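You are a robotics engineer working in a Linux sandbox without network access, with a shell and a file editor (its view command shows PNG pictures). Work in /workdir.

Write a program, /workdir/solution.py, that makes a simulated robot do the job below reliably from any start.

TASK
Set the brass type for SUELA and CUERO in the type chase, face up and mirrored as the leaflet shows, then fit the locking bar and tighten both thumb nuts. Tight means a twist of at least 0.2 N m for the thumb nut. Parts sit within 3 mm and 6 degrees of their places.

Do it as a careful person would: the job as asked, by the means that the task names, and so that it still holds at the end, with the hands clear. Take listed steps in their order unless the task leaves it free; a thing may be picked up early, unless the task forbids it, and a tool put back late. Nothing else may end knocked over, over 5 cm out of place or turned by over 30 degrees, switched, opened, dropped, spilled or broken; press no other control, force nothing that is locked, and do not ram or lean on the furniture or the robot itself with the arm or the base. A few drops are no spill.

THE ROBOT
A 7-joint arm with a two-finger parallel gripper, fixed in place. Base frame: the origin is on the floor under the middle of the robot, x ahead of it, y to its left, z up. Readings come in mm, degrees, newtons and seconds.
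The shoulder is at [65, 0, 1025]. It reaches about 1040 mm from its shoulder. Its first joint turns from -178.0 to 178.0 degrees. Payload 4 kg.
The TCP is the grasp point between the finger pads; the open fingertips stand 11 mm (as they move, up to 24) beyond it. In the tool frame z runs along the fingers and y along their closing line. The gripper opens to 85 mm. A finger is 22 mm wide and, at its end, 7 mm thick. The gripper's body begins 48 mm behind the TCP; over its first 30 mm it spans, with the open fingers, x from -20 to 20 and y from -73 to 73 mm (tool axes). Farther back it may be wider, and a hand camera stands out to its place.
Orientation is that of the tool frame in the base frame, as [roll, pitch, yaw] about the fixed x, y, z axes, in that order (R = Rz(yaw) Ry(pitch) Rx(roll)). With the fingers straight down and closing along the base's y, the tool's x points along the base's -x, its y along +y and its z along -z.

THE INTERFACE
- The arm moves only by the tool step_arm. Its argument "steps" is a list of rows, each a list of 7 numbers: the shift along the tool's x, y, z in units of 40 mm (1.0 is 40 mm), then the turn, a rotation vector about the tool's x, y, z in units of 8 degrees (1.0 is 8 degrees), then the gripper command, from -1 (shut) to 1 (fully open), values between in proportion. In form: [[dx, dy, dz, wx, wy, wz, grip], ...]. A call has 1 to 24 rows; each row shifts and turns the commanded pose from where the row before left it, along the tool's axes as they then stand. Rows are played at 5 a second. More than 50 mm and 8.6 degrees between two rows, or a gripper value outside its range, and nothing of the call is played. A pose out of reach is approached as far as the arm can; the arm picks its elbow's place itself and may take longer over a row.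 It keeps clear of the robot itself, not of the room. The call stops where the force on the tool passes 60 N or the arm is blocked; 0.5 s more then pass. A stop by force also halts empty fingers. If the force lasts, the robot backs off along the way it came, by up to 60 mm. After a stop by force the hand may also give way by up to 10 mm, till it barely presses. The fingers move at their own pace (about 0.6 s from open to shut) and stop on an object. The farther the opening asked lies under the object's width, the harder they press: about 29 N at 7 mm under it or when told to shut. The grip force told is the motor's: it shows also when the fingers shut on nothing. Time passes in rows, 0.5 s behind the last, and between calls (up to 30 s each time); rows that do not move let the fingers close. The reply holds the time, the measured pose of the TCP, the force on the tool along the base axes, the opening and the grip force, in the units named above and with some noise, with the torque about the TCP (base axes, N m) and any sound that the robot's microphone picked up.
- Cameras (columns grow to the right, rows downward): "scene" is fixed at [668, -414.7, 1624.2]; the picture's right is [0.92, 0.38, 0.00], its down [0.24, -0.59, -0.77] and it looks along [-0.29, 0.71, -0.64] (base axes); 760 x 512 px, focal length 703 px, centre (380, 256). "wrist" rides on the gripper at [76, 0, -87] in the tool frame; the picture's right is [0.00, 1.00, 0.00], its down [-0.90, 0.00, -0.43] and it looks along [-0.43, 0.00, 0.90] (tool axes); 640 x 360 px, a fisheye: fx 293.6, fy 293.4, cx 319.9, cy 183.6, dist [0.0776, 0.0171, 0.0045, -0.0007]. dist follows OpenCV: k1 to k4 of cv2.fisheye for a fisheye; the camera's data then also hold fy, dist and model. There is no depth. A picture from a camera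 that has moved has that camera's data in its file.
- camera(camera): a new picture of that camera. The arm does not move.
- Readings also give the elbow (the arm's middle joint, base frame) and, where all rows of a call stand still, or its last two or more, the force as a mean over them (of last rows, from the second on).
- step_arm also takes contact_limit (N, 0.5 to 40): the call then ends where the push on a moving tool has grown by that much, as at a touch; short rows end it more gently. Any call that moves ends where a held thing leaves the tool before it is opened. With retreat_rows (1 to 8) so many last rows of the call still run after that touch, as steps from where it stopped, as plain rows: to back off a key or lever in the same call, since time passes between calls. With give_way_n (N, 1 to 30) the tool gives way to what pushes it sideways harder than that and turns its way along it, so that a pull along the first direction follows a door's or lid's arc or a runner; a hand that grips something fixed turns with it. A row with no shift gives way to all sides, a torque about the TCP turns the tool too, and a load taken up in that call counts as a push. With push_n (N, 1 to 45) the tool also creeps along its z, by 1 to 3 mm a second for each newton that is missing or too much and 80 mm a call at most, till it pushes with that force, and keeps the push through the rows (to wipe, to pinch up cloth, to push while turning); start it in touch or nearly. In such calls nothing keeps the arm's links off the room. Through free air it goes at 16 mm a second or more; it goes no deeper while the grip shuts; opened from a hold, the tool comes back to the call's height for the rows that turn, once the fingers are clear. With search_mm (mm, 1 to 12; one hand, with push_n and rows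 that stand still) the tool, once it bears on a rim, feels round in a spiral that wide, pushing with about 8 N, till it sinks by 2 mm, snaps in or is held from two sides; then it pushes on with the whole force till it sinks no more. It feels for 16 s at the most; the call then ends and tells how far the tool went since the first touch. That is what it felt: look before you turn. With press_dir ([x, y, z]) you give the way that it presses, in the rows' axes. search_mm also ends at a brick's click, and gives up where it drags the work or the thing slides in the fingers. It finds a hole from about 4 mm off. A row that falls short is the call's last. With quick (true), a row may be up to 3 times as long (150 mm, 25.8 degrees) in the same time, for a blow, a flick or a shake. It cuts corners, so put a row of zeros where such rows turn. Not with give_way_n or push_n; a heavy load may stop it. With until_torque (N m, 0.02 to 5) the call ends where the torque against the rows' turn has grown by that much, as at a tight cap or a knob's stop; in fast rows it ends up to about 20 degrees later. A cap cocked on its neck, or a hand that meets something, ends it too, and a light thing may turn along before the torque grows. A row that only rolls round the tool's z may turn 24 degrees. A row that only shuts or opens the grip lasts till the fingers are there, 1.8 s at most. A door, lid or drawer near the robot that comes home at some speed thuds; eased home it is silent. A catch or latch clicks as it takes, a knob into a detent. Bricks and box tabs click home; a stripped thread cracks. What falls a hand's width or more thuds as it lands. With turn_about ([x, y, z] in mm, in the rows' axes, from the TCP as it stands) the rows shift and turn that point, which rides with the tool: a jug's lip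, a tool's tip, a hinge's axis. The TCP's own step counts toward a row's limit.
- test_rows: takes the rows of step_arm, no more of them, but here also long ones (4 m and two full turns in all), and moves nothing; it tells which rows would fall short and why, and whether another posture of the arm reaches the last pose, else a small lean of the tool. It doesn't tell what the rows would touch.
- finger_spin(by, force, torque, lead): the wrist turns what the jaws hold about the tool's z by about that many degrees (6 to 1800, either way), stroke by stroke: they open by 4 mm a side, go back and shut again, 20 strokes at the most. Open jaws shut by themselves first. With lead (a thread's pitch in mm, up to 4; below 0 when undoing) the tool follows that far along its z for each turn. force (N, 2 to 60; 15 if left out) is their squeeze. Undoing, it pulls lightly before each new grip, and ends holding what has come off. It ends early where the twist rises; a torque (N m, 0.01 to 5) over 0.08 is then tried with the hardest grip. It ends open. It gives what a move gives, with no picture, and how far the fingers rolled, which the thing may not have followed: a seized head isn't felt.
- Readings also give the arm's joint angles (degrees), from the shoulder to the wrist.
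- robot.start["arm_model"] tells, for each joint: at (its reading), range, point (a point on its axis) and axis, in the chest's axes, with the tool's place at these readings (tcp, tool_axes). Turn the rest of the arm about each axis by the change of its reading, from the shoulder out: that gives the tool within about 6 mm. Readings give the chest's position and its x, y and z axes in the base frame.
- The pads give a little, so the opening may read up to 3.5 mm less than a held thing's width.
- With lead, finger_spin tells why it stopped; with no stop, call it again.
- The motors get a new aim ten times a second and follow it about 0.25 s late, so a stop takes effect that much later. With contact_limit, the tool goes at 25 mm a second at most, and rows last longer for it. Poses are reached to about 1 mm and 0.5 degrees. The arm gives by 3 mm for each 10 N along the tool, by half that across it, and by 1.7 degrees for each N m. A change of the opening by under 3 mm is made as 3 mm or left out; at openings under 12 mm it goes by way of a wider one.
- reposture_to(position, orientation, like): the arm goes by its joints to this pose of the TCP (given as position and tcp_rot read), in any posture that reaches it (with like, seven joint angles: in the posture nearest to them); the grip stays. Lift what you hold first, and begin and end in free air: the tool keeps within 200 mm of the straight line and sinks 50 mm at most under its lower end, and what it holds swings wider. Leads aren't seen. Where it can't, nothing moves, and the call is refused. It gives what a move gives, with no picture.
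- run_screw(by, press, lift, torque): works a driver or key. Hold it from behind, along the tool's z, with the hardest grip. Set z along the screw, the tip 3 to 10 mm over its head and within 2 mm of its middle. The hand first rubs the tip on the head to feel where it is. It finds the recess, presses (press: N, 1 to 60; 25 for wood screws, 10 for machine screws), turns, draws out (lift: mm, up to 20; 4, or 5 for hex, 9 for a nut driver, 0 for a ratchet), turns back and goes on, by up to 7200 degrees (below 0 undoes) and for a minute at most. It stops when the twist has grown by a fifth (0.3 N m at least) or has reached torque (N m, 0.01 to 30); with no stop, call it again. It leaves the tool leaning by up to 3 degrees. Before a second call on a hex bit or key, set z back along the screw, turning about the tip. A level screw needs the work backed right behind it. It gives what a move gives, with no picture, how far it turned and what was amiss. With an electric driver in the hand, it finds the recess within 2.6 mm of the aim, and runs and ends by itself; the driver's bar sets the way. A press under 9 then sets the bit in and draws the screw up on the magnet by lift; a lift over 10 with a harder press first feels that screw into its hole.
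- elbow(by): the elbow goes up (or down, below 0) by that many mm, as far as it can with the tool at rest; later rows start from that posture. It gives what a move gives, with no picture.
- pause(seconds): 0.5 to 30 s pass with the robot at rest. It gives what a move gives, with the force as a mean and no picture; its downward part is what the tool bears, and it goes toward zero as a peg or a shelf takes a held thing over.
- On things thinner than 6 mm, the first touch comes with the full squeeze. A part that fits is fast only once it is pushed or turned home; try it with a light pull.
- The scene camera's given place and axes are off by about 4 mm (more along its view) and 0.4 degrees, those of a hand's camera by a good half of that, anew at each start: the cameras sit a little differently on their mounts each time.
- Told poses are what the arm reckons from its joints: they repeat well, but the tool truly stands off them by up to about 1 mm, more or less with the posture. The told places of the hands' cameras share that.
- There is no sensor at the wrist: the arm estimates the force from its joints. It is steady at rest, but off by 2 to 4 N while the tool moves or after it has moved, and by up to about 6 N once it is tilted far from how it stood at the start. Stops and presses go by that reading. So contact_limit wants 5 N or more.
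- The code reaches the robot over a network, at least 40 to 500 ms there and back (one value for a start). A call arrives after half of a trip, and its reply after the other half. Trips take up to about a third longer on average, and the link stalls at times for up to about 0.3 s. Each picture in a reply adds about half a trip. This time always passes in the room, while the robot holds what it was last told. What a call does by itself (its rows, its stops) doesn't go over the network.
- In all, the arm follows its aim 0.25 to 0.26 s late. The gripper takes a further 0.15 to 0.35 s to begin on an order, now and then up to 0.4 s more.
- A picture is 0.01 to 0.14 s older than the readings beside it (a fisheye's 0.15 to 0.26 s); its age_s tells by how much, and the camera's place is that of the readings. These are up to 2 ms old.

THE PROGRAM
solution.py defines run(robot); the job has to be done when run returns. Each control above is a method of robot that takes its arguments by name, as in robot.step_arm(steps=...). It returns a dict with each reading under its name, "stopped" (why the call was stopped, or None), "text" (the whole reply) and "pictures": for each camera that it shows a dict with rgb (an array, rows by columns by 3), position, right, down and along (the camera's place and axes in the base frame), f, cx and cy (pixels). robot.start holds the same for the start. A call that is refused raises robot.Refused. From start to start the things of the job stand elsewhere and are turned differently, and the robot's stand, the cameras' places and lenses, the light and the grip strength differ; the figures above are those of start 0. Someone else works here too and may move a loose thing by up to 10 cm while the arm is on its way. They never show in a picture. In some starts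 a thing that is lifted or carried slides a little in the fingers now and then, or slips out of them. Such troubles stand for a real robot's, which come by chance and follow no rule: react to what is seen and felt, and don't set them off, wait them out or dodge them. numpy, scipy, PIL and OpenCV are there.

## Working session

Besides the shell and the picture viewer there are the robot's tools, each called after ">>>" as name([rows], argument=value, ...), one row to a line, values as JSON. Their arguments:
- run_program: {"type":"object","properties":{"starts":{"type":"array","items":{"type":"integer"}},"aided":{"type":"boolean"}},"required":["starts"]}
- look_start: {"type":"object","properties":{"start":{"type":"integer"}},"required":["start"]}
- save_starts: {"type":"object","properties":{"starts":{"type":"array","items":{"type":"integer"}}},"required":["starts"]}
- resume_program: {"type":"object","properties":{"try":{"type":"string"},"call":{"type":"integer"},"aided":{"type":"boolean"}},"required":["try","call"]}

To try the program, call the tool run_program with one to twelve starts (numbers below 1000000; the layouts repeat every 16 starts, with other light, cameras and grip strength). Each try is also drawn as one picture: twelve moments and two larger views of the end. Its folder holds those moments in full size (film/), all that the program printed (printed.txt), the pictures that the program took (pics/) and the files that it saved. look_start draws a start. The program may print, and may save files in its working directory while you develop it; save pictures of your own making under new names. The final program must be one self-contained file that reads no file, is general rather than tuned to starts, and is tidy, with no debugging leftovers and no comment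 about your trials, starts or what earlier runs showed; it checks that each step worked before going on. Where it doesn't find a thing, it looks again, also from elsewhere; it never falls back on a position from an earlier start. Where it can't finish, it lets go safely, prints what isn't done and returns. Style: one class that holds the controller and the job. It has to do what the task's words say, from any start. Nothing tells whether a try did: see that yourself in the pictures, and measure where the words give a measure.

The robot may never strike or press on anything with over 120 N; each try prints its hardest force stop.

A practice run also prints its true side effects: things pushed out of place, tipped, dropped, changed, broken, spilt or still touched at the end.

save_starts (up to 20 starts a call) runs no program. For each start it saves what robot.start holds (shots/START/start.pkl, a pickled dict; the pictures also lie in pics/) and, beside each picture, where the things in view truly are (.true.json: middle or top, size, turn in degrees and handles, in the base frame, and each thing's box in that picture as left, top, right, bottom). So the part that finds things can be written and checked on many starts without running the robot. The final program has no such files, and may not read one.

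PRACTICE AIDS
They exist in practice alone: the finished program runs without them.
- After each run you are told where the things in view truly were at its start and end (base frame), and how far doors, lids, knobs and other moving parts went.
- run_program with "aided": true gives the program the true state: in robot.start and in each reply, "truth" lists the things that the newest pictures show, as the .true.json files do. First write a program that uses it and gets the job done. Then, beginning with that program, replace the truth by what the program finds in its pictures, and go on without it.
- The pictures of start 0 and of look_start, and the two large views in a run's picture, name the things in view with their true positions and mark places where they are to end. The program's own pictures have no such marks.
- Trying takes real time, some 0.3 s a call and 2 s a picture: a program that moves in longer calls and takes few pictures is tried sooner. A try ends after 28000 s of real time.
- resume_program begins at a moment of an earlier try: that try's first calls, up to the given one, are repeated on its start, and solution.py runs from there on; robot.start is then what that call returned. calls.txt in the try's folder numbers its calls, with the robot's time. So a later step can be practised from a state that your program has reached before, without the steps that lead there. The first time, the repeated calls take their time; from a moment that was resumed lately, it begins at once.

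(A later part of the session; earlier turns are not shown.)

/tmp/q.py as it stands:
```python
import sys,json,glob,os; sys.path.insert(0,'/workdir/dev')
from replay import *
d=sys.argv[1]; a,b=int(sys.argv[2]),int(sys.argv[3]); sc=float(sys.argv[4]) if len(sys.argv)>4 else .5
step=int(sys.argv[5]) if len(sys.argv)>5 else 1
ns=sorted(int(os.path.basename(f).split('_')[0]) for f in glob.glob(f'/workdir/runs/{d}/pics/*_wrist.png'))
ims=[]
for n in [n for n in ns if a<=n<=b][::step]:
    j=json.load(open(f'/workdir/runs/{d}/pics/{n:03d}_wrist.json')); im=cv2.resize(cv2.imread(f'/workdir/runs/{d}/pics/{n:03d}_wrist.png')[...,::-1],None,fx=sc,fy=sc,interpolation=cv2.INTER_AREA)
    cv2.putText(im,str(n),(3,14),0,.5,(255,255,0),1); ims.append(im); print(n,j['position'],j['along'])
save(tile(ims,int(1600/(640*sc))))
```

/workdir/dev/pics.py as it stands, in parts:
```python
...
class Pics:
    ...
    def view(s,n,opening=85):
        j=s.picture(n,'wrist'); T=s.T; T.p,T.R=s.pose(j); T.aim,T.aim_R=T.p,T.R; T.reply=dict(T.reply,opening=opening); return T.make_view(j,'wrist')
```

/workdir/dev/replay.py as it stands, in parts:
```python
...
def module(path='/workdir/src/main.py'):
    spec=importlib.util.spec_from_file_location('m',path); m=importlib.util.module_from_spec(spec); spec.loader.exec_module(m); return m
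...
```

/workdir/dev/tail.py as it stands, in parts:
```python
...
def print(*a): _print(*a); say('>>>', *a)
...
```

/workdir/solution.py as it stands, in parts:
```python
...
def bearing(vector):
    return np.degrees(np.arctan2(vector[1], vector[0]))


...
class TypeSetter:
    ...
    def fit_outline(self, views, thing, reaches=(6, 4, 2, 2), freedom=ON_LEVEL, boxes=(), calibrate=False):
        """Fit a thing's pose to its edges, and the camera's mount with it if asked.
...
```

>>> run_program(starts=[104,105,106,107,108,109,110,111])

```text
start 104: the program ran to its end; ended at 1532 s after 753 calls; force stops 0; side effects: none; picture: runs/032_start104/film.png
truly, at the start (base frame, mm): letter s type middle [660.0, 6.0, 752.0], turned -166.0 degrees; letter u type middle [432.0, 365.0, 752.0], turned 64.0 degrees; letter e type middle [565.0, 85.0, 752.0], turned -157.0 degrees; letter l type middle [414.0, 312.0, 752.0], turned 35.0 degrees; letter a type middle [608.0, 141.0, 752.0], turned 151.0 degrees; letter c type middle [577.0, 455.0, 752.0], turned -12.0 degrees; letter u type middle [678.0, 84.0, 752.0], turned 88.0 degrees; letter e type middle [567.0, 575.0, 752.0], turned -176.0 degrees; letter r type middle [576.0, 37.0, 752.0], turned 67.0 degrees; letter o type middle [464.0, 485.0, 752.0], turned 135.0 degrees; locking bar middle [696.0, 581.0, 744.0], turned 84.0 degrees; thumb nut middle [688.0, 382.0, 747.0], turned -75.0 degrees; thumb nut middle [785.0, 40.0, 747.0], turned 106.0 degrees; type chase middle [572.0, 310.0, 760.0], turned -90.0 degrees; letter m type middle [630.0, 490.0, 752.0], turned -96.0 degrees
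truly, at the end (base frame, mm): letter s type middle [638.0, 278.0, 764.0], turned 91.0 degrees; letter u type middle [600.0, 293.0, 764.0], turned -89.0 degrees; letter e type middle [638.0, 310.0, 764.0], turned -89.0 degrees; letter l type middle [637.0, 324.0, 764.0], turned -89.0 degrees; letter a type middle [637.0, 342.0, 764.0], turned -88.0 degrees; letter c type middle [600.0, 277.0, 764.0], turned -89.0 degrees; letter u type middle [638.0, 294.0, 764.0], turned -89.0 degrees; letter e type middle [599.0, 309.0, 764.0], turned -89.0 degrees; letter r type middle [599.0, 324.0, 764.0], turned -88.0 degrees; letter o type middle [599.0, 342.0, 764.0], turned 92.0 degrees; locking bar middle [619.0, 311.0, 763.0], turned -89.0 degrees; thumb nut middle [620.0, 231.0, 775.0], turned -133.0 degrees; thumb nut middle [616.0, 391.0, 775.0], turned 77.0 degrees; type chase middle [576.0, 310.0, 760.0], turned -89.0 degrees; letter m type middle [630.0, 490.0, 752.0], turned -96.0 degrees; leaflet middle [875.0, 313.0, 873.0], turned -93.0 degrees
Trouble: the fingers missed C
The job is done.

start 105: the program ran to its end; ended at 1583 s after 904 calls; force stops 0; side effects: none; picture: runs/032_start105/film.png
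truly, at the start (base frame, mm): letter s type middle [540.0, 159.0, 752.0], turned 177.0 degrees; letter u type middle [218.0, 327.0, 752.0], turned 81.0 degrees; letter e type middle [561.0, 274.0, 752.0], turned 139.0 degrees; letter l type middle [303.0, 623.0, 752.0], turned -155.0 degrees; letter a type middle [609.0, 348.0, 752.0], turned -1.0 degrees; letter c type middle [175.0, 438.0, 752.0], turned 59.0 degrees; letter u type middle [464.0, 242.0, 752.0], turned 9.0 degrees; letter e type middle [388.0, 514.0, 752.0], turned -10.0 degrees; letter r type middle [730.0, 350.0, 752.0], turned -92.0 degrees; letter o type middle [195.0, 487.0, 752.0], turned -126.0 degrees; locking bar middle [456.0, 512.0, 744.0], turned -41.0 degrees; thumb nut middle [130.0, 490.0, 747.0], turned -101.0 degrees; thumb nut middle [554.0, 368.0, 747.0], turned 89.0 degrees; letter t type middle [488.0, 163.0, 752.0], turned -35.0 degrees; heel lift middle [619.0, 135.0, 744.0], turned -10.0 degrees; heel lift middle [617.0, 20.0, 744.0], turned -115.0 degrees
truly, at the end (base frame, mm): letter s type middle [429.0, 397.0, 764.0], turned -45.0 degrees; letter u type middle [418.0, 409.0, 764.0], turned -45.0 degrees; letter e type middle [407.0, 420.0, 764.0], turned -45.0 degrees; letter l type middle [397.0, 430.0, 764.0], turned -45.0 degrees; letter a type middle [385.0, 441.0, 764.0], turned -45.0 degrees; letter c type middle [403.0, 370.0, 764.0], turned -45.0 degrees; letter u type middle [391.0, 382.0, 764.0], turned -45.0 degrees; letter e type middle [380.0, 392.0, 764.0], turned -45.0 degrees; letter r type middle [369.0, 403.0, 764.0], turned -45.0 degrees; letter o type middle [358.0, 415.0, 764.0], turned -45.0 degrees; locking bar middle [392.0, 407.0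, 763.0], turned -45.0 degrees; thumb nut middle [449.0, 350.0, 775.0], turned -160.0 degrees; thumb nut middle [336.0, 463.0, 775.0], turned 74.0 degrees; type chase middle [363.0, 377.0, 760.0], turned -45.0 degrees; letter m type middle [276.0, 545.0, 752.0], turned -51.0 degrees; leaflet middle [590.0, 572.0, 873.0], turned -46.0 degrees
Trouble: the fingers missed E
Trouble: L slipped out of the fingers
Trouble: the fingers missed C
Trouble: the fingers missed L
The job is done.

start 106: the program ran to its end; ended at 1082 s after 678 calls; force stops 0; side effects: none; picture: runs/032_start106/film.png
truly, at the start (base frame, mm): letter s type middle [453.0, 339.0, 752.0], turned -141.0 degrees; letter u type middle [191.0, 502.0, 752.0], turned -129.0 degrees; letter e type middle [506.0, 142.0, 752.0], turned 149.0 degrees; letter l type middle [168.0, 673.0, 752.0], turned -137.0 degrees; letter a type middle [482.0, 242.0, 752.0], turned -34.0 degrees; letter c type middle [368.0, 549.0, 752.0], turned -138.0 degrees; letter u type middle [313.0, 232.0, 752.0], turned 70.0 degrees; letter e type middle [149.0, 444.0, 752.0], turned 148.0 degrees; letter r type middle [352.0, 174.0, 752.0], turned 83.0 degrees; letter o type middle [144.0, 546.0, 752.0], turned -28.0 degrees; locking bar middle [445.0, 520.0, 744.0], turned -44.0 degrees; thumb nut middle [281.0, 628.0, 747.0], turned 163.0 degrees; thumb nut middle [250.0, 267.0, 747.0], turned 120.0 degrees; letter t type middle [453.0, 198.0, 752.0], turned -35.0 degrees; type chase middle [327.0, 412.0, 760.0], turned -45.0 degrees; heel lift middle [584.0, 170.0, 744.0], turned -10.0 degrees
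truly, at the end (base frame, mm): letter s type middle [394.0, 433.0, 764.0], turned 135.0 degrees; letter u type middle [356.0, 417.0, 764.0], turned -45.0 degrees; letter e type middle [345.0, 428.0, 764.0], turned -45.0 degrees; letter l type middle [362.0, 465.0, 764.0], turned -45.0 degrees; letter a type middle [349.0, 478.0, 764.0], turned -45.0 degrees; letter c type middle [368.0, 406.0, 764.0], turned -45.0 degrees; letter u type middle [383.0, 444.0, 764.0], turned -45.0 degrees; letter e type middle [372.0, 455.0, 764.0], turned -45.0 degrees; letter r type middle [334.0, 439.0, 764.0], turned -45.0 degrees; letter o type middle [322.0, 451.0, 764.0], turned -45.0 degrees; locking bar middle [357.0, 443.0, 763.0], turned -45.0 degrees; thumb nut middle [414.0, 386.0, 775.0], turned 112.0 degrees; thumb nut middle [301.0, 499.0, 775.0], turned 95.0 degrees; type chase middle [327.0, 412.0, 760.0], turned -45.0 degrees; letter m type middle [240.0, 580.0, 752.0], turned -51.0 degrees; leaflet middle [596.0, 585.0, 873.0], turned -40.0 degrees
Trouble: A slipped out of the fingers
The job is done.

start 107: the program ran to its end; ended at 1041 s after 621 calls; force stops 0; side effects: none; picture: runs/032_start107/film.png
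truly, at the start (base frame, mm): letter s type middle [632.0, 152.0, 752.0], turned 18.0 degrees; letter u type middle [291.0, 497.0, 752.0], turned 157.0 degrees; letter e type middle [483.0, 240.0, 752.0], turned 144.0 degrees; letter l type middle [277.0, 437.0, 752.0], turned 156.0 degrees; letter a type middle [598.0, 314.0, 752.0], turned -120.0 degrees; letter c type middle [388.0, 530.0, 752.0], turned 180.0 degrees; letter u type middle [690.0, 231.0, 752.0], turned -125.0 degrees; letter e type middle [192.0, 491.0, 752.0], turned 78.0 degrees; letter r type middle [556.0, 127.0, 752.0], turned -84.0 degrees; letter o type middle [406.0, 622.0, 752.0], turned 156.0 degrees; locking bar middle [645.0, 432.0, 744.0], turned -64.0 degrees; thumb nut middle [527.0, 557.0, 747.0], turned 18.0 degrees; thumb nut middle [744.0, 305.0, 747.0], turned -65.0 degrees; letter t type middle [594.0, 198.0, 752.0], turned -35.0 degrees; heel lift middle [725.0, 170.0, 744.0], turned -10.0 degrees; heel lift middle [723.0, 56.0, 744.0], turned -115.0 degrees
truly, at the end (base frame, mm): letter s type middle [535.0, 433.0, 764.0], turned 135.0 degrees; letter u type middle [524.0, 444.0, 764.0], turned -45.0 degrees; letter e type middle [513.0, 455.0, 764.0], turned -45.0 degrees; letter l type middle [503.0, 464.0, 764.0], turned -45.0 degrees; letter a type middle [492.0, 476.0, 764.0], turned -45.0 degrees; letter c type middle [509.0, 405.0, 764.0], turned -45.0 degrees; letter u type middle [497.0, 417.0, 764.0], turned -45.0 degrees; letter e type middle [486.0, 428.0, 764.0], turned -45.0 degrees; letter r type middle [476.0, 439.0, 764.0], turned -45.0 degrees; letter o type middle [463.0, 451.0, 764.0], turned 135.0 degrees; locking bar middle [499.0, 442.0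, 763.0], turned -46.0 degrees; thumb nut middle [555.0, 386.0, 775.0], turned -18.0 degrees; thumb nut middle [442.0, 499.0, 775.0], turned -69.0 degrees; type chase middle [469.0, 412.0, 760.0], turned -45.0 degrees; letter m type middle [382.0, 580.0, 752.0], turned -51.0 degrees; leaflet middle [675.0, 673.0, 873.0], turned -48.0 degrees
The job is done.

start 108: the program ran to its end; ended at 1093 s after 681 calls; force stops 0; side effects: none; picture: runs/032_start108/film.png
truly, at the start (base frame, mm): letter s type middle [442.0, 309.0, 752.0], turned -123.0 degrees; letter u type middle [293.0, 567.0, 752.0], turned -52.0 degrees; letter e type middle [363.0, 264.0, 752.0], turned -75.0 degrees; letter l type middle [324.0, 650.0, 752.0], turned -22.0 degrees; letter a type middle [245.0, 530.0, 752.0], turned -173.0 degrees; letter c type middle [163.0, 477.0, 752.0], turned -63.0 degrees; letter u type middle [503.0, 392.0, 752.0], turned -179.0 degrees; letter e type middle [178.0, 600.0, 752.0], turned 41.0 degrees; letter r type middle [709.0, 325.0, 752.0], turned -48.0 degrees; letter o type middle [130.0, 553.0, 752.0], turned -110.0 degrees; locking bar middle [536.0, 448.0, 744.0], turned -46.0 degrees; thumb nut middle [286.0, 705.0, 747.0], turned -102.0 degrees; thumb nut middle [647.0, 356.0, 747.0], turned -111.0 degrees; letter m type middle [276.0, 615.0, 752.0], turned -51.0 degrees; type chase middle [362.0, 447.0, 760.0], turned -45.0 degrees
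truly, at the end (base frame, mm): letter s type middle [430.0, 468.0, 764.0], turned -45.0 degrees; letter u type middle [419.0, 480.0, 764.0], turned -45.0 degrees; letter e type middle [408.0, 491.0, 764.0], turned -45.0 degrees; letter l type middle [398.0, 500.0, 764.0], turned -45.0 degrees; letter a type middle [387.0, 512.0, 764.0], turned -45.0 degrees; letter c type middle [404.0, 441.0, 764.0], turned -45.0 degrees; letter u type middle [392.0, 453.0, 764.0], turned -45.0 degrees; letter e type middle [381.0, 464.0, 764.0], turned -45.0 degrees; letter r type middle [370.0, 474.0, 764.0], turned -45.0 degrees; letter o type middle [358.0, 486.0, 764.0], turned 136.0 degrees; locking bar middle [394.0, 478.0, 763.0], turned -45.0 degrees; thumb nut middle [337.0, 534.0, 775.0], turned -134.0 degrees; thumb nut middle [450.0, 422.0, 775.0], turned -110.0 degrees; type chase middle [363.0, 448.0, 760.0], turned -45.0 degrees; letter m type middle [276.0, 615.0, 752.0], turned -51.0 degrees; leaflet middle [539.0, 665.0, 873.0], turned -45.0 degrees
Trouble: the fingers missed L
The job is done.

start 109: the program ran to its end; ended at 1856 s after 962 calls; force stops 0; side effects: none; picture: runs/032_start109/film.png
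truly, at the start (base frame, mm): letter s type middle [594.0, 80.0, 752.0], turned 156.0 degrees; letter u type middle [523.0, 368.0, 752.0], turned 39.0 degrees; letter e type middle [481.0, 141.0, 752.0], turned -156.0 degrees; letter l type middle [309.0, 376.0, 752.0], turned 157.0 degrees; letter a type middle [368.0, 105.0, 752.0], turned -103.0 degrees; letter c type middle [201.0, 266.0, 752.0], turned 64.0 degrees; letter u type middle [552.0, 136.0, 752.0], turned -6.0 degrees; letter e type middle [394.0, 489.0, 752.0], turned -128.0 degrees; letter r type middle [637.0, 193.0, 752.0], turned -106.0 degrees; letter o type middle [307.0, 170.0, 752.0], turned 7.0 degrees; locking bar middle [435.0, 399.0, 744.0], turned -46.0 degrees; thumb nut middle [287.0, 484.0, 747.0], turned -122.0 degrees; thumb nut middle [593.0, 284.0, 747.0], turned -156.0 degrees; type chase middle [398.0, 270.0, 760.0], turned -45.0 degrees; letter m type middle [311.0, 438.0, 752.0], turned -51.0 degrees; leaflet middle [590.0, 544.0, 873.0], turned -45.0 degrees
truly, at the end (base frame, mm): letter s type middle [464.0, 291.0, 764.0], turned 135.0 degrees; letter u type middle [426.0, 275.0, 764.0], turned -45.0 degrees; letter e type middle [442.0, 313.0, 764.0], turned -45.0 degrees; letter l type middle [432.0, 323.0, 764.0], turned -45.0 degrees; letter a type middle [420.0, 334.0, 764.0], turned -45.0 degrees; letter c type middle [438.0, 263.0, 764.0], turned -45.0 degrees; letter u type middle [453.0, 302.0, 764.0], turned -45.0 degrees; letter e type middle [415.0, 287.0, 764.0], turned -45.0 degrees; letter r type middle [405.0, 297.0, 764.0], turned -45.0 degrees; letter o type middle [393.0, 310.0, 764.0], turned -45.0 degrees; locking bar middle [428.0, 300.0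, 763.0], turned -45.0 degrees; thumb nut middle [371.0, 357.0, 775.0], turned -165.0 degrees; thumb nut middle [484.0, 244.0, 775.0], turned -163.0 degrees; type chase middle [398.0, 271.0, 760.0], turned -45.0 degrees; letter m type middle [311.0, 438.0, 752.0], turned -51.0 degrees; leaflet middle [590.0, 544.0, 873.0], turned -45.0 degrees
Trouble: A slipped out of the fingers
Trouble: C slipped out of the fingers
Trouble: O slipped out of the fingers
Trouble: O slipped out of the fingers
The job is done.

start 110: the program ran to its end; ended at 1100 s after 630 calls; force stops 0; side effects: none; picture: runs/032_start110/film.png
truly, at the start (base frame, mm): letter s type middle [722.0, 214.0, 752.0], turned -69.0 degrees; letter u type middle [348.0, 417.0, 752.0], turned 2.0 degrees; letter e type middle [790.0, 345.0, 752.0], turned 0.0 degrees; letter l type middle [357.0, 488.0, 752.0], turned 100.0 degrees; letter a type middle [606.0, 262.0, 752.0], turned -112.0 degrees; letter c type middle [432.0, 595.0, 752.0], turned 117.0 degrees; letter u type middle [672.0, 224.0, 752.0], turned -165.0 degrees; letter e type middle [354.0, 542.0, 752.0], turned 67.0 degrees; letter r type middle [705.0, 321.0, 752.0], turned -131.0 degrees; letter o type middle [270.0, 436.0, 752.0], turned -62.0 degrees; locking bar middle [616.0, 433.0, 744.0], turned -37.0 degrees; thumb nut middle [402.0, 461.0, 747.0], turned -147.0 degrees; thumb nut middle [474.0, 543.0, 747.0], turned 137.0 degrees; letter m type middle [417.0, 545.0, 752.0], turned -51.0 degrees; type chase middle [504.0, 377.0, 760.0], turned -45.0 degrees
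truly, at the end (base frame, mm): letter s type middle [571.0, 397.0, 764.0], turned -45.0 degrees; letter u type middle [559.0, 408.0, 764.0], turned -45.0 degrees; letter e type middle [521.0, 393.0, 764.0], turned -45.0 degrees; letter l type middle [538.0, 429.0, 764.0], turned -45.0 degrees; letter a type middle [526.0, 442.0, 764.0], turned -45.0 degrees; letter c type middle [544.0, 370.0, 764.0], turned -45.0 degrees; letter u type middle [532.0, 382.0, 764.0], turned -45.0 degrees; letter e type middle [548.0, 419.0, 764.0], turned -45.0 degrees; letter r type middle [510.0, 403.0, 764.0], turned -45.0 degrees; letter o type middle [497.0, 417.0, 764.0], turned 135.0 degrees; locking bar middle [534.0, 407.0, 763.0], turned -45.0 degrees; thumb nut middle [477.0, 463.0, 775.0], turned -179.0 degrees; thumb nut middle [590.0, 350.0, 775.0], turned 102.0 degrees; type chase middle [504.0, 377.0, 760.0], turned -45.0 degrees; letter m type middle [417.0, 545.0, 752.0], turned -51.0 degrees; leaflet middle [663.0, 612.0, 873.0], turned -49.0 degrees
The job is done.

start 111: the program ran to its end; ended at 1090 s after 623 calls; force stops 0; side effects: none; picture: runs/032_start111/film.png
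truly, at the start (base frame, mm): letter s type middle [401.0, 179.0, 752.0], turned -162.0 degrees; letter u type middle [265.0, 420.0, 752.0], turned 53.0 degrees; letter e type middle [490.0, 51.0, 752.0], turned -148.0 degrees; letter l type middle [445.0, 452.0, 752.0], turned 10.0 degrees; letter a type middle [583.0, 162.0, 752.0], turned -138.0 degrees; letter c type middle [382.0, 499.0, 752.0], turned -37.0 degrees; letter u type middle [513.0, 87.0, 752.0], turned 42.0 degrees; letter e type middle [307.0, 525.0, 752.0], turned 160.0 degrees; letter r type middle [537.0, 127.0, 752.0], turned -12.0 degrees; letter o type middle [281.0, 454.0, 752.0], turned -132.0 degrees; locking bar middle [568.0, 242.0, 744.0], turned -132.0 degrees; thumb nut middle [278.0, 350.0, 747.0], turned -107.0 degrees; thumb nut middle [706.0, 237.0, 747.0], turned 164.0 degrees; type chase middle [433.0, 306.0, 760.0], turned -45.0 degrees; letter m type middle [346.0, 474.0, 752.0], turned -51.0 degrees; leaflet middle [627.0, 535.0, 873.0], turned -38.0 degrees
truly, at the end (base frame, mm): letter s type middle [499.0, 326.0, 764.0], turned -45.0 degrees; letter u type middle [461.0, 311.0, 764.0], turned -45.0 degrees; letter e type middle [450.0, 321.0, 764.0], turned -45.0 degrees; letter l type middle [467.0, 358.0, 764.0], turned -45.0 degrees; letter a type middle [455.0, 371.0, 764.0], turned -45.0 degrees; letter c type middle [473.0, 299.0, 764.0], turned -45.0 degrees; letter u type middle [488.0, 337.0, 764.0], turned -45.0 degrees; letter e type middle [477.0, 349.0, 764.0], turned -45.0 degrees; letter r type middle [440.0, 332.0, 764.0], turned -45.0 degrees; letter o type middle [426.0, 346.0, 764.0], turned -45.0 degrees; locking bar middle [463.0, 336.0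, 763.0], turned -45.0 degrees; thumb nut middle [519.0, 279.0, 775.0], turned -145.0 degrees; thumb nut middle [406.0, 393.0, 775.0], turned 167.0 degrees; type chase middle [433.0, 306.0, 760.0], turned -45.0 degrees; letter m type middle [346.0, 474.0, 752.0], turned -51.0 degrees; leaflet middle [627.0, 535.0, 873.0], turned -38.0 degrees
The job is done.
```

View /workdir/runs/032_start104/film.png

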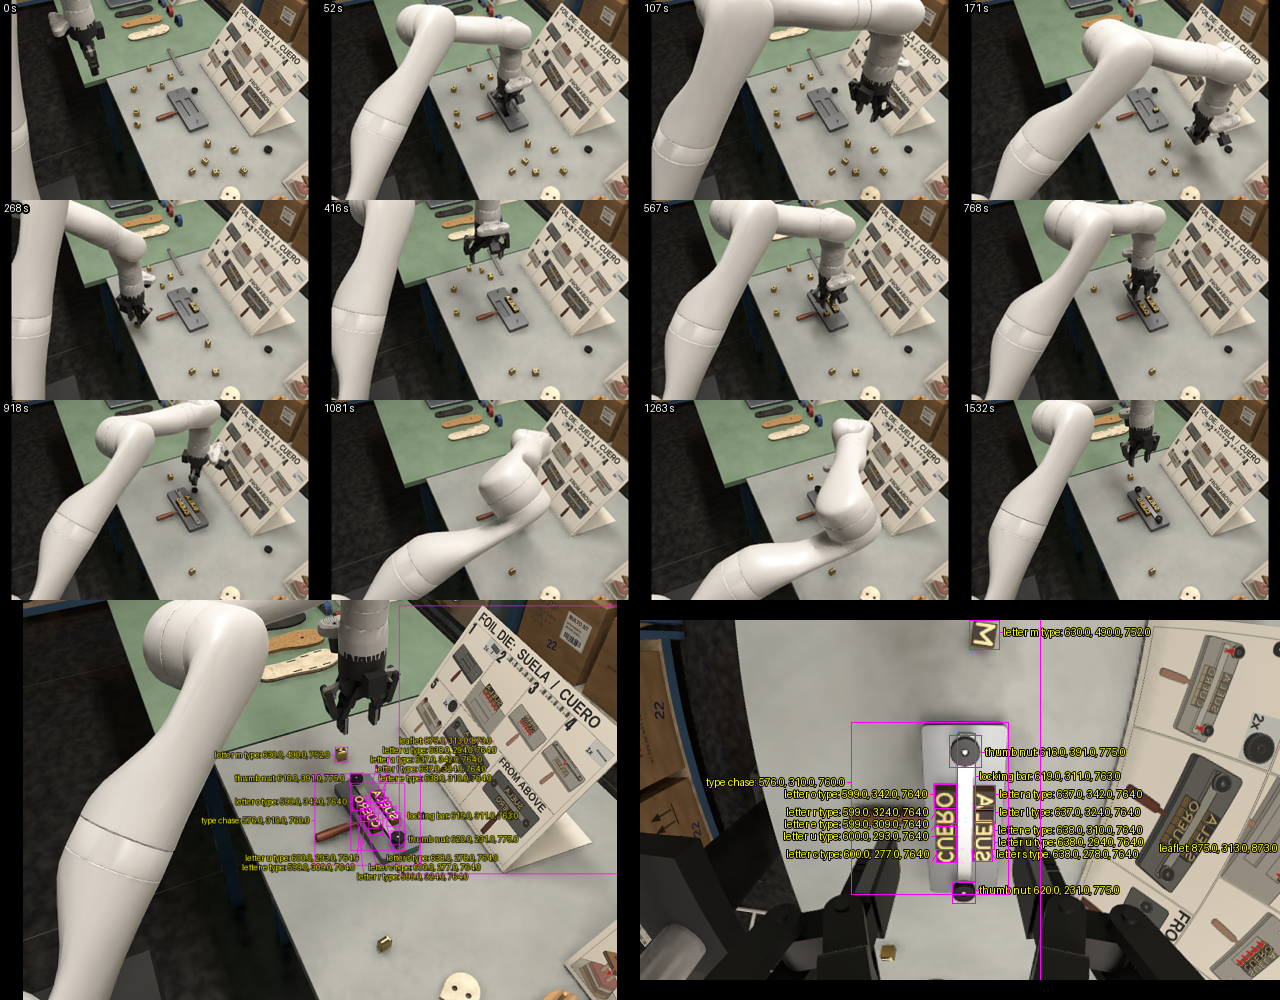

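View /workdir/runs/032_start109/film.png

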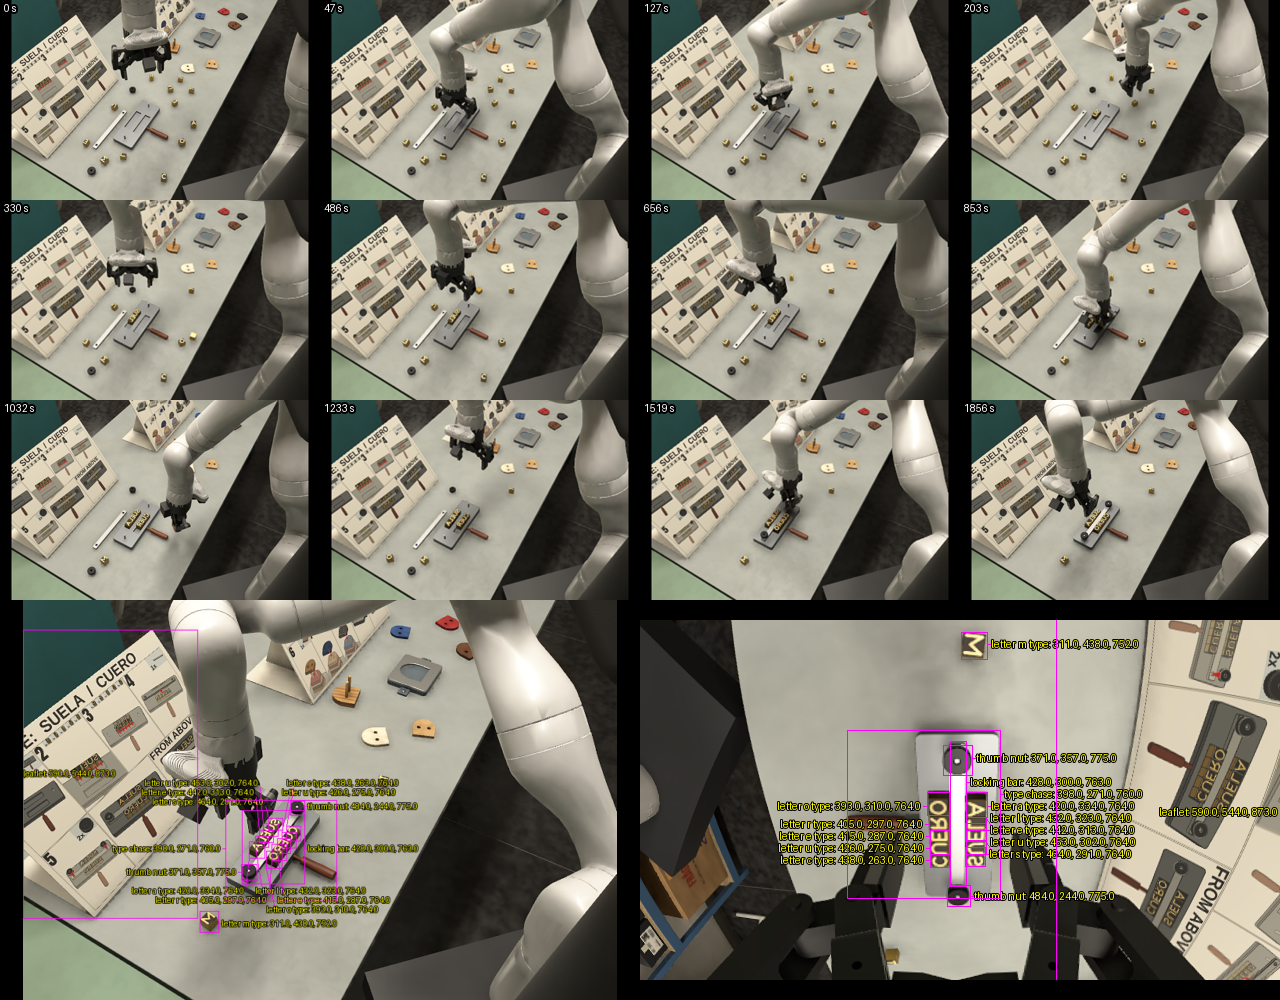

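```bash
cd /workdir && cmp solution.py dev/main_v032.py && cmp solution.py runs/032_start104/solution.py && echo same && cat > /tmp/p.py <<'E'
import sys; sys.path.insert(0,'/workdir/dev')
from pics import *
m=module(); P=Pics('032_start104',m); T=P.T; print(T.chase.p,m.bearing(T.chase.R[:,0]))
for n in P.ns[11:]:
    v=P.view(n,30)
    if np.linalg.norm((T.p-T.chase.p)[:2])<125 and T.p[2]<960:
        f=T.fit_outline([v],T.chase,(10,6,4,2,2))
        if f.score>.45: T.chase=f; print(n,f.p[:2],round(m.bearing(f.R[:,0]),1),round(f.score,2))
E
python3 /tmp/p.py
```

```text
same
[615.22 308.39 749.5 ] -90.10526619508553
74 [614.98 308.52] -90.1 0.78
87 [614.84 308.38] -90.1 0.93
104 [615.04 308.02] -90.1 0.8
116 [615.19 308.55] -90.1 0.86
134 [614.95 308.18] -90.0 0.81
145 [614.69 308.32] -90.1 0.85
165 [615.06 308.28] -90.1 0.86
176 [614.91 308.4 ] -90.1 0.9
194 [614.86 308.31] -90.1 0.7
202 [614.9  308.33] -90.1 0.86
220 [614.89 308.5 ] -90.1 0.9
266 [615.52 308.14] -90.1 0.89
299 [615.18 308.69] -90.1 0.72
310 [615.14 308.13] -90.1 0.89
328 [615.51 308.24] -90.2 0.7
338 [615.27 308.13] -90.2 0.75
374 [615.28 308.43] -90.1 0.73
384 [615.16 308.25] -90.1 0.8
399 [615.31 308.28] -90.1 0.66
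409 [615.07 308.27] -90.2 0.85
426 [615.51 308.33] -90.2 0.69
433 [615.56 308.34] -90.1 0.78
470 [614.98 308.3 ] -90.1 0.52
491 [614.84 308.64] -89.9 0.55
504 [616.   308.43] -90.5 0.6
548 [614.91 308.76] -90.0 0.74
558 [615.54 308.58] -90.6 0.82
687 [618.85 308.66] -88.2 0.85
```

>>> run_program(starts=[112,113,114,115,116,117,118,119])

```text
start 112: the program ran to its end; ended at 2735 s after 1227 calls; force stops 0; side effects: none; picture: runs/033_start112/film.png
truly, at the start (base frame, mm): letter s type middle [574.0, 483.0, 752.0], turned 168.0 degrees; letter u type middle [308.0, 806.0, 752.0], turned 86.0 degrees; letter e type middle [291.0, 390.0, 752.0], turned 78.0 degrees; letter l type middle [258.0, 618.0, 752.0], turned -124.0 degrees; letter a type middle [472.0, 340.0, 752.0], turned -30.0 degrees; letter c type middle [258.0, 729.0, 752.0], turned -94.0 degrees; letter u type middle [604.0, 401.0, 752.0], turned 29.0 degrees; letter e type middle [214.0, 574.0, 752.0], turned -117.0 degrees; letter r type middle [255.0, 425.0, 752.0], turned -8.0 degrees; letter o type middle [197.0, 526.0, 752.0], turned 90.0 degrees; locking bar middle [436.0, 658.0, 744.0], turned -18.0 degrees; thumb nut middle [88.0, 608.0, 747.0], turned 54.0 degrees; thumb nut middle [450.0, 247.0, 747.0], turned 152.0 degrees; letter t type middle [488.0, 304.0, 752.0], turned -35.0 degrees; heel lift middle [619.0, 276.0, 744.0], turned -10.0 degrees; type chase middle [362.0, 518.0, 760.0], turned -45.0 degrees
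truly, at the end (base frame, mm): letter s type middle [574.0, 483.0, 752.0], turned 168.0 degrees; letter u type middle [308.0, 806.0, 752.0], turned 86.0 degrees; letter e type middle [291.0, 390.0, 752.0], turned 78.0 degrees; letter l type middle [258.0, 618.0, 752.0], turned -124.0 degrees; letter a type middle [472.0, 340.0, 752.0], turned -30.0 degrees; letter c type middle [258.0, 729.0, 752.0], turned -94.0 degrees; letter u type middle [604.0, 401.0, 752.0], turned 29.0 degrees; letter e type middle [214.0, 574.0, 752.0], turned -117.0 degrees; letter r type middle [255.0, 425.0, 752.0], turned -8.0 degrees; letter o type middle [197.0, 526.0, 752.0], turned 90.0 degrees; locking bar middle [436.0, 658.0, 744.0], turned -18.0 degrees; thumb nut middle [88.0, 608.0, 747.0], turned 54.0 degrees; thumb nut middle [450.0, 247.0, 747.0], turned 152.0 degrees; type chase middle [362.0, 518.0, 761.0], turned -45.0 degrees; letter t type middle [488.0, 304.0, 752.0], turned -35.0 degrees; leaflet middle [554.0, 791.0, 873.0], turned -45.0 degrees
Trouble: not found: bar
Trouble: not found: bar
Trouble: not found: bar
Trouble: not found: bar
Trouble: not found: bar
Trouble: not found: bar
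Trouble: not found: bar
Trouble: not found: bar
Trouble: not found: bar
Trouble: not found: bar
Not done: S of SUELA, U of SUELA, E of SUELA, L of SUELA, A of SUELA, C of CUERO, U of CUERO, E of CUERO, R of CUERO, O of CUERO, the locking bar, a thumb nut, a thumb nut

start 113: the program ran to its end; ended at 1018 s after 630 calls; force stops 0; side effects: none; picture: runs/033_start113/film.png
truly, at the start (base frame, mm): letter s type middle [558.0, 442.0, 752.0], turned 138.0 degrees; letter u type middle [129.0, 484.0, 752.0], turned -126.0 degrees; letter e type middle [468.0, 617.0, 752.0], turned 3.0 degrees; letter l type middle [229.0, 621.0, 752.0], turned -142.0 degrees; letter a type middle [563.0, 362.0, 752.0], turned -111.0 degrees; letter c type middle [331.0, 634.0, 752.0], turned -70.0 degrees; letter u type middle [503.0, 374.0, 752.0], turned 50.0 degrees; letter e type middle [298.0, 333.0, 752.0], turned -82.0 degrees; letter r type middle [548.0, 278.0, 752.0], turned -93.0 degrees; letter o type middle [234.0, 539.0, 752.0], turned -29.0 degrees; locking bar middle [450.0, 525.0, 744.0], turned -46.0 degrees; thumb nut middle [185.0, 464.0, 747.0], turned 166.0 degrees; thumb nut middle [389.0, 270.0, 747.0], turned -17.0 degrees; letter t type middle [488.0, 233.0, 752.0], turned -35.0 degrees; heel lift middle [619.0, 206.0, 744.0], turned -10.0 degrees; heel lift middle [617.0, 91.0, 744.0], turned -115.0 degrees
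truly, at the end (base frame, mm): letter s type middle [429.0, 468.0, 764.0], turned -45.0 degrees; letter u type middle [417.0, 479.0, 764.0], turned -45.0 degrees; letter e type middle [379.0, 463.0, 764.0], turned -46.0 degrees; letter l type middle [396.0, 501.0, 764.0], turned -45.0 degrees; letter a type middle [384.0, 513.0, 764.0], turned -45.0 degrees; letter c type middle [402.0, 440.0, 764.0], turned -45.0 degrees; letter u type middle [390.0, 452.0, 764.0], turned -45.0 degrees; letter e type middle [406.0, 490.0, 764.0], turned -45.0 degrees; letter r type middle [369.0, 474.0, 764.0], turned -46.0 degrees; letter o type middle [357.0, 486.0, 764.0], turned 135.0 degrees; locking bar middle [392.0, 478.0, 763.0], turned -45.0 degrees; thumb nut middle [448.0, 420.0, 775.0], turned 121.0 degrees; thumb nut middle [336.0, 534.0, 775.0], turned -33.0 degrees; type chase middle [362.0, 448.0, 760.0], turned -45.0 degrees; letter m type middle [276.0, 615.0, 752.0], turned -51.0 degrees; leaflet middle [585.0, 690.0, 873.0], turned -47.0 degrees
The job is done.

start 114: the program ran to its end; ended at 1093 s after 624 calls; force stops 0; side effects: none; picture: runs/033_start114/film.png
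truly, at the start (base frame, mm): letter s type middle [333.0, 260.0, 752.0], turned 39.0 degrees; letter u type middle [195.0, 473.0, 752.0], turned 108.0 degrees; letter e type middle [723.0, 341.0, 752.0], turned 148.0 degrees; letter l type middle [457.0, 526.0, 752.0], turned -129.0 degrees; letter a type middle [303.0, 292.0, 752.0], turned 60.0 degrees; letter c type middle [511.0, 512.0, 752.0], turned -77.0 degrees; letter u type middle [451.0, 236.0, 752.0], turned 122.0 degrees; letter e type middle [230.0, 439.0, 752.0], turned -37.0 degrees; letter r type middle [579.0, 312.0, 752.0], turned 86.0 degrees; letter o type middle [273.0, 480.0, 752.0], turned -54.0 degrees; locking bar middle [610.0, 415.0, 744.0], turned 131.0 degrees; thumb nut middle [144.0, 490.0, 747.0], turned -127.0 degrees; thumb nut middle [478.0, 299.0, 747.0], turned 1.0 degrees; letter t type middle [523.0, 198.0, 752.0], turned -35.0 degrees; heel lift middle [652.0, 56.0, 744.0], turned -115.0 degrees; heel lift middle [655.0, 170.0, 744.0], turned -10.0 degrees
truly, at the end (base frame, mm): letter s type middle [466.0, 433.0, 764.0], turned 135.0 degrees; letter u type middle [426.0, 419.0, 764.0], turned -45.0 degrees; letter e type middle [415.0, 430.0, 764.0], turned -45.0 degrees; letter l type middle [434.0, 465.0, 764.0], turned -45.0 degrees; letter a type middle [422.0, 477.0, 764.0], turned -44.0 degrees; letter c type middle [438.0, 407.0, 764.0], turned -45.0 degrees; letter u type middle [455.0, 444.0, 764.0], turned -45.0 degrees; letter e type middle [444.0, 455.0, 764.0], turned -45.0 degrees; letter r type middle [405.0, 440.0, 764.0], turned -45.0 degrees; letter o type middle [393.0, 452.0, 764.0], turned 135.0 degrees; locking bar middle [430.0, 443.0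, 763.0], turned 136.0 degrees; thumb nut middle [372.0, 499.0, 775.0], turned 169.0 degrees; thumb nut middle [487.0, 386.0, 775.0], turned -2.0 degrees; type chase middle [400.0, 412.0, 760.0], turned -44.0 degrees; letter m type middle [311.0, 580.0, 752.0], turned -51.0 degrees; leaflet middle [565.0, 667.0, 873.0], turned -45.0 degrees
The job is done.

start 115: the program ran to its end; ended at 1195 s after 670 calls; force stops 0; side effects: none; picture: runs/033_start115/film.png
truly, at the start (base frame, mm): letter s type middle [511.0, 130.0, 752.0], turned 129.0 degrees; letter u type middle [287.0, 255.0, 752.0], turned -89.0 degrees; letter e type middle [559.0, 246.0, 752.0], turned -44.0 degrees; letter l type middle [423.0, 470.0, 752.0], turned -146.0 degrees; letter a type middle [667.0, 329.0, 752.0], turned 24.0 degrees; letter c type middle [388.0, 490.0, 752.0], turned -155.0 degrees; letter u type middle [796.0, 230.0, 752.0], turned 105.0 degrees; letter e type middle [221.0, 370.0, 752.0], turned 119.0 degrees; letter r type middle [391.0, 157.0, 752.0], turned 85.0 degrees; letter o type middle [277.0, 390.0, 752.0], turned 116.0 degrees; locking bar middle [548.0, 427.0, 744.0], turned -26.0 degrees; thumb nut middle [302.0, 438.0, 747.0], turned 7.0 degrees; thumb nut middle [594.0, 148.0, 747.0], turned -16.0 degrees; letter t type middle [559.0, 92.0, 752.0], turned -35.0 degrees; type chase middle [433.0, 306.0, 760.0], turned -45.0 degrees; heel lift middle [690.0, 64.0, 744.0], turned -10.0 degrees
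truly, at the end (base frame, mm): letter s type middle [499.0, 326.0, 764.0], turned 135.0 degrees; letter u type middle [488.0, 337.0, 764.0], turned -45.0 degrees; letter e type middle [477.0, 348.0, 764.0], turned -45.0 degrees; letter l type middle [467.0, 358.0, 764.0], turned -45.0 degrees; letter a type middle [455.0, 370.0, 764.0], turned -45.0 degrees; letter c type middle [473.0, 298.0, 764.0], turned -45.0 degrees; letter u type middle [461.0, 310.0, 764.0], turned -45.0 degrees; letter e type middle [450.0, 321.0, 764.0], turned -45.0 degrees; letter r type middle [440.0, 332.0, 764.0], turned -45.0 degrees; letter o type middle [427.0, 345.0, 764.0], turned 135.0 degrees; locking bar middle [463.0, 336.0, 763.0], turned -45.0 degrees; thumb nut middle [519.0, 279.0, 775.0], turned -39.0 degrees; thumb nut middle [406.0, 392.0, 775.0], turned -14.0 degrees; type chase middle [432.0, 306.0, 760.0], turned -45.0 degrees; letter m type middle [346.0, 474.0, 752.0], turned -51.0 degrees; leaflet middle [634.0, 569.0, 873.0], turned -44.0 degrees
Trouble: S slipped out of the fingers
The job is done.

start 116: the program ran to its end; ended at 1163 s after 607 calls; force stops 0; side effects: none; picture: runs/033_start116/film.png
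truly, at the start (base frame, mm): letter s type middle [442.0, 223.0, 752.0], turned 2.0 degrees; letter u type middle [347.0, 553.0, 752.0], turned 85.0 degrees; letter e type middle [657.0, 307.0, 752.0], turned -78.0 degrees; letter l type middle [170.0, 534.0, 752.0], turned 36.0 degrees; letter a type middle [229.0, 544.0, 752.0], turned -3.0 degrees; letter c type middle [250.0, 403.0, 752.0], turned 147.0 degrees; letter u type middle [338.0, 308.0, 752.0], turned 153.0 degrees; letter e type middle [349.0, 254.0, 752.0], turned 40.0 degrees; letter r type middle [590.0, 241.0, 752.0], turned 70.0 degrees; letter o type middle [282.0, 615.0, 752.0], turned 140.0 degrees; locking bar middle [542.0, 310.0, 744.0], turned 66.0 degrees; thumb nut middle [403.0, 611.0, 747.0], turned -79.0 degrees; thumb nut middle [380.0, 215.0, 747.0], turned 97.0 degrees; letter m type middle [311.0, 580.0, 752.0], turned -51.0 degrees
truly, at the end (base frame, mm): letter s type middle [465.0, 433.0, 764.0], turned -45.0 degrees; letter u type middle [427.0, 417.0, 764.0], turned -45.0 degrees; letter e type middle [442.0, 455.0, 764.0], turned -45.0 degrees; letter l type middle [432.0, 465.0, 764.0], turned -45.0 degrees; letter a type middle [421.0, 477.0, 764.0], turned -45.0 degrees; letter c type middle [438.0, 405.0, 764.0], turned -45.0 degrees; letter u type middle [453.0, 444.0, 764.0], turned -45.0 degrees; letter e type middle [415.0, 428.0, 764.0], turned -45.0 degrees; letter r type middle [405.0, 439.0, 764.0], turned -45.0 degrees; letter o type middle [392.0, 452.0, 764.0], turned 135.0 degrees; locking bar middle [428.0, 443.0, 763.0], turned 135.0 degrees; thumb nut middle [484.0, 386.0, 775.0], turned -106.0 degrees; thumb nut middle [371.0, 499.0, 775.0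], turned 83.0 degrees; type chase middle [398.0, 413.0, 760.0], turned -45.0 degrees; letter m type middle [311.0, 580.0, 752.0], turned -51.0 degrees; leaflet middle [583.0, 656.0, 873.0], turned -38.0 degrees
The job is done.

start 117: the program ran to its end; ended at 1195 s after 689 calls; force stops 0; side effects: none; picture: runs/033_start117/film.png
truly, at the start (base frame, mm): letter s type middle [583.0, 325.0, 752.0], turned 142.0 degrees; letter u type middle [254.0, 537.0, 752.0], turned 143.0 degrees; letter e type middle [481.0, 339.0, 752.0], turned -33.0 degrees; letter l type middle [298.0, 727.0, 752.0], turned 66.0 degrees; letter a type middle [374.0, 260.0, 752.0], turned -28.0 degrees; letter c type middle [216.0, 483.0, 752.0], turned -87.0 degrees; letter u type middle [220.0, 316.0, 752.0], turned -118.0 degrees; letter e type middle [176.0, 336.0, 752.0], turned 7.0 degrees; letter r type middle [406.0, 297.0, 752.0], turned -77.0 degrees; letter o type middle [255.0, 293.0, 752.0], turned 123.0 degrees; locking bar middle [364.0, 559.0, 744.0], turned 132.0 degrees; thumb nut middle [214.0, 649.0, 747.0], turned -92.0 degrees; thumb nut middle [513.0, 408.0, 747.0], turned -120.0 degrees; letter t type middle [453.0, 198.0, 752.0], turned -35.0 degrees; heel lift middle [584.0, 170.0, 744.0], turned -10.0 degrees; heel lift middle [582.0, 56.0, 744.0], turned -115.0 degrees
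truly, at the end (base frame, mm): letter s type middle [393.0, 432.0, 764.0], turned -45.0 degrees; letter u type middle [382.0, 443.0, 764.0], turned -45.0 degrees; letter e type middle [371.0, 454.0, 764.0], turned -45.0 degrees; letter l type middle [361.0, 464.0, 764.0], turned -45.0 degrees; letter a type middle [350.0, 476.0, 764.0], turned -45.0 degrees; letter c type middle [367.0, 405.0, 764.0], turned -45.0 degrees; letter u type middle [355.0, 417.0, 764.0], turned -45.0 degrees; letter e type middle [344.0, 428.0, 764.0], turned -45.0 degrees; letter r type middle [333.0, 438.0, 764.0], turned -45.0 degrees; letter o type middle [322.0, 450.0, 764.0], turned -45.0 degrees; locking bar middle [357.0, 442.0, 763.0], turned 135.0 degrees; thumb nut middle [413.0, 385.0, 775.0], turned -133.0 degrees; thumb nut middle [300.0, 498.0, 775.0], turned -134.0 degrees; type chase middle [327.0, 412.0, 760.0], turned -45.0 degrees; letter m type middle [240.0, 580.0, 752.0], turned -51.0 degrees; leaflet middle [554.0, 614.0, 873.0], turned -47.0 degrees
The job is done.

start 118: the program ran to its end; ended at 1365 s after 698 calls; force stops 0; side effects: none; picture: runs/033_start118/film.png
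truly, at the start (base frame, mm): letter s type middle [288.0, 322.0, 752.0], turned -16.0 degrees; letter u type middle [499.0, 531.0, 752.0], turned 88.0 degrees; letter e type middle [325.0, 270.0, 752.0], turned 38.0 degrees; letter l type middle [237.0, 569.0, 752.0], turned 88.0 degrees; letter a type middle [449.0, 329.0, 752.0], turned -55.0 degrees; letter c type middle [184.0, 567.0, 752.0], turned 79.0 degrees; letter u type middle [580.0, 321.0, 752.0], turned -98.0 degrees; letter e type middle [217.0, 668.0, 752.0], turned 114.0 degrees; letter r type middle [546.0, 395.0, 752.0], turned 70.0 degrees; letter o type middle [352.0, 632.0, 752.0], turned 158.0 degrees; locking bar middle [443.0, 525.0, 744.0], turned -44.0 degrees; thumb nut middle [174.0, 478.0, 747.0], turned 25.0 degrees; thumb nut middle [429.0, 263.0, 747.0], turned -114.0 degrees; letter t type middle [488.0, 233.0, 752.0], turned -35.0 degrees; heel lift middle [617.0, 91.0, 744.0], turned -115.0 degrees; heel lift middle [619.0, 206.0, 744.0], turned -10.0 degrees
truly, at the end (base frame, mm): letter s type middle [428.0, 468.0, 764.0], turned -45.0 degrees; letter u type middle [391.0, 452.0, 764.0], turned -45.0 degrees; letter e type middle [379.0, 463.0, 764.0], turned -45.0 degrees; letter l type middle [396.0, 500.0, 764.0], turned -45.0 degrees; letter a type middle [385.0, 512.0, 764.0], turned -45.0 degrees; letter c type middle [402.0, 441.0, 764.0], turned -45.0 degrees; letter u type middle [417.0, 479.0, 764.0], turned -45.0 degrees; letter e type middle [406.0, 490.0, 764.0], turned -45.0 degrees; letter r type middle [369.0, 474.0, 764.0], turned -45.0 degrees; letter o type middle [356.0, 486.0, 764.0], turned 135.0 degrees; locking bar middle [392.0, 478.0, 763.0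], turned -45.0 degrees; thumb nut middle [335.0, 534.0, 775.0], turned -27.0 degrees; thumb nut middle [448.0, 421.0, 775.0], turned -120.0 degrees; type chase middle [362.0, 448.0, 760.0], turned -45.0 degrees; letter m type middle [276.0, 615.0, 752.0], turned -51.0 degrees; leaflet middle [592.0, 645.0, 873.0], turned -48.0 degrees
Trouble: E slipped out of the fingers
The job is done.

start 119: the program ran to its end; ended at 1011 s after 642 calls; force stops 0; side effects: none; picture: runs/033_start119/film.png
truly, at the start (base frame, mm): letter s type middle [367.0, 286.0, 752.0], turned -86.0 degrees; letter u type middle [309.0, 280.0, 752.0], turned -46.0 degrees; letter e type middle [537.0, 264.0, 752.0], turned 121.0 degrees; letter l type middle [253.0, 364.0, 752.0], turned -138.0 degrees; letter a type middle [477.0, 320.0, 752.0], turned -59.0 degrees; letter c type middle [246.0, 588.0, 752.0], turned -151.0 degrees; letter u type middle [653.0, 377.0, 752.0], turned -145.0 degrees; letter e type middle [198.0, 495.0, 752.0], turned -143.0 degrees; letter r type middle [644.0, 310.0, 752.0], turned 39.0 degrees; letter o type middle [181.0, 405.0, 752.0], turned -82.0 degrees; locking bar middle [500.0, 478.0, 744.0], turned 138.0 degrees; thumb nut middle [422.0, 573.0, 747.0], turned 138.0 degrees; thumb nut middle [427.0, 278.0, 747.0], turned -83.0 degrees; letter m type middle [276.0, 615.0, 752.0], turned -51.0 degrees; type chase middle [362.0, 447.0, 760.0], turned -45.0 degrees; letter t type middle [488.0, 233.0, 752.0], turned -35.0 degrees
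truly, at the end (base frame, mm): letter s type middle [428.0, 467.0, 764.0], turned -45.0 degrees; letter u type middle [417.0, 479.0, 764.0], turned -45.0 degrees; letter e type middle [407.0, 490.0, 764.0], turned -45.0 degrees; letter l type middle [397.0, 500.0, 764.0], turned -45.0 degrees; letter a type middle [385.0, 512.0, 764.0], turned -45.0 degrees; letter c type middle [402.0, 440.0, 764.0], turned -45.0 degrees; letter u type middle [390.0, 452.0, 764.0], turned -45.0 degrees; letter e type middle [379.0, 463.0, 764.0], turned -45.0 degrees; letter r type middle [369.0, 474.0, 764.0], turned -45.0 degrees; letter o type middle [356.0, 487.0, 764.0], turned -45.0 degrees; locking bar middle [392.0, 478.0, 763.0], turned 135.0 degrees; thumb nut middle [336.0, 534.0, 775.0], turned 99.0 degrees; thumb nut middle [449.0, 421.0, 775.0], turned -85.0 degrees; type chase middle [362.0, 447.0, 760.0], turned -45.0 degrees; letter m type middle [276.0, 615.0, 752.0], turned -51.0 degrees; leaflet middle [552.0, 653.0, 873.0], turned -45.0 degrees
The job is done.
```

```bash
cd /workdir && python3 /tmp/q.py 033_start112 0 100 .5 | tr '\n' ';'
```

```text
0 [269.7, 266.7, 1161.5] [0.4293, -0.0018, -0.9032];6 [332.6, 604.0, 1014.7] [0.3044, -0.309, -0.901];10 [384.8, 583.7, 920.7] [0.3043, -0.305, -0.9025];13 [307.6, 605.0, 920.6] [0.3046, -0.3053, -0.9023];19 [453.8, 566.9, 921.0] [-0.306, -0.3091, -0.9005];25 [477.8, 491.3, 920.6] [-0.3036, 0.3031, -0.9033];28 [400.8, 512.7, 921.1] [-0.3112, 0.3046, -0.9002];41 [237.3, 590.8, 1054.8] [-0.3013, 0.3008, -0.9049];45 [362.0, 555.8, 1054.2] [-0.3086, 0.3001, -0.9026];49 [482.6, 458.7, 1053.8] [-0.3095, 0.3048, -0.9008];53 [595.0, 346.0, 1056.0] [-0.302, 0.3022, -0.9041];61 [467.5, 290.6, 986.1] [0.3006, -0.3017, -0.9048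];65 [388.9, 368.1, 984.7] [0.3026, -0.308, -0.902];69 [311.2, 445.8, 984.9] [0.3063, -0.3031, -0.9024];73 [233.0, 523.2, 985.3] [0.3065, -0.3031, -0.9024];77 [156.1, 600.7, 985.9] [0.299, -0.3053, -0.9041];81 [78.2, 677.5, 986.1] [0.3047, -0.3056, -0.9021];85 [182.9, 708.9, 984.8] [0.3044, -0.3054, -0.9022];89 [267.5, 682.0, 985.5] [0.3045, -0.3056, -0.9022];93 [355.4, 638.2, 985.5] [0.3043, -0.3054, -0.9023];96 [442.9, 578.3, 985.1] [0.3041, -0.3025, -0.9034];100 [522.0, 501.8, 985.9] [0.3041, -0.3027, -0.9033];
```

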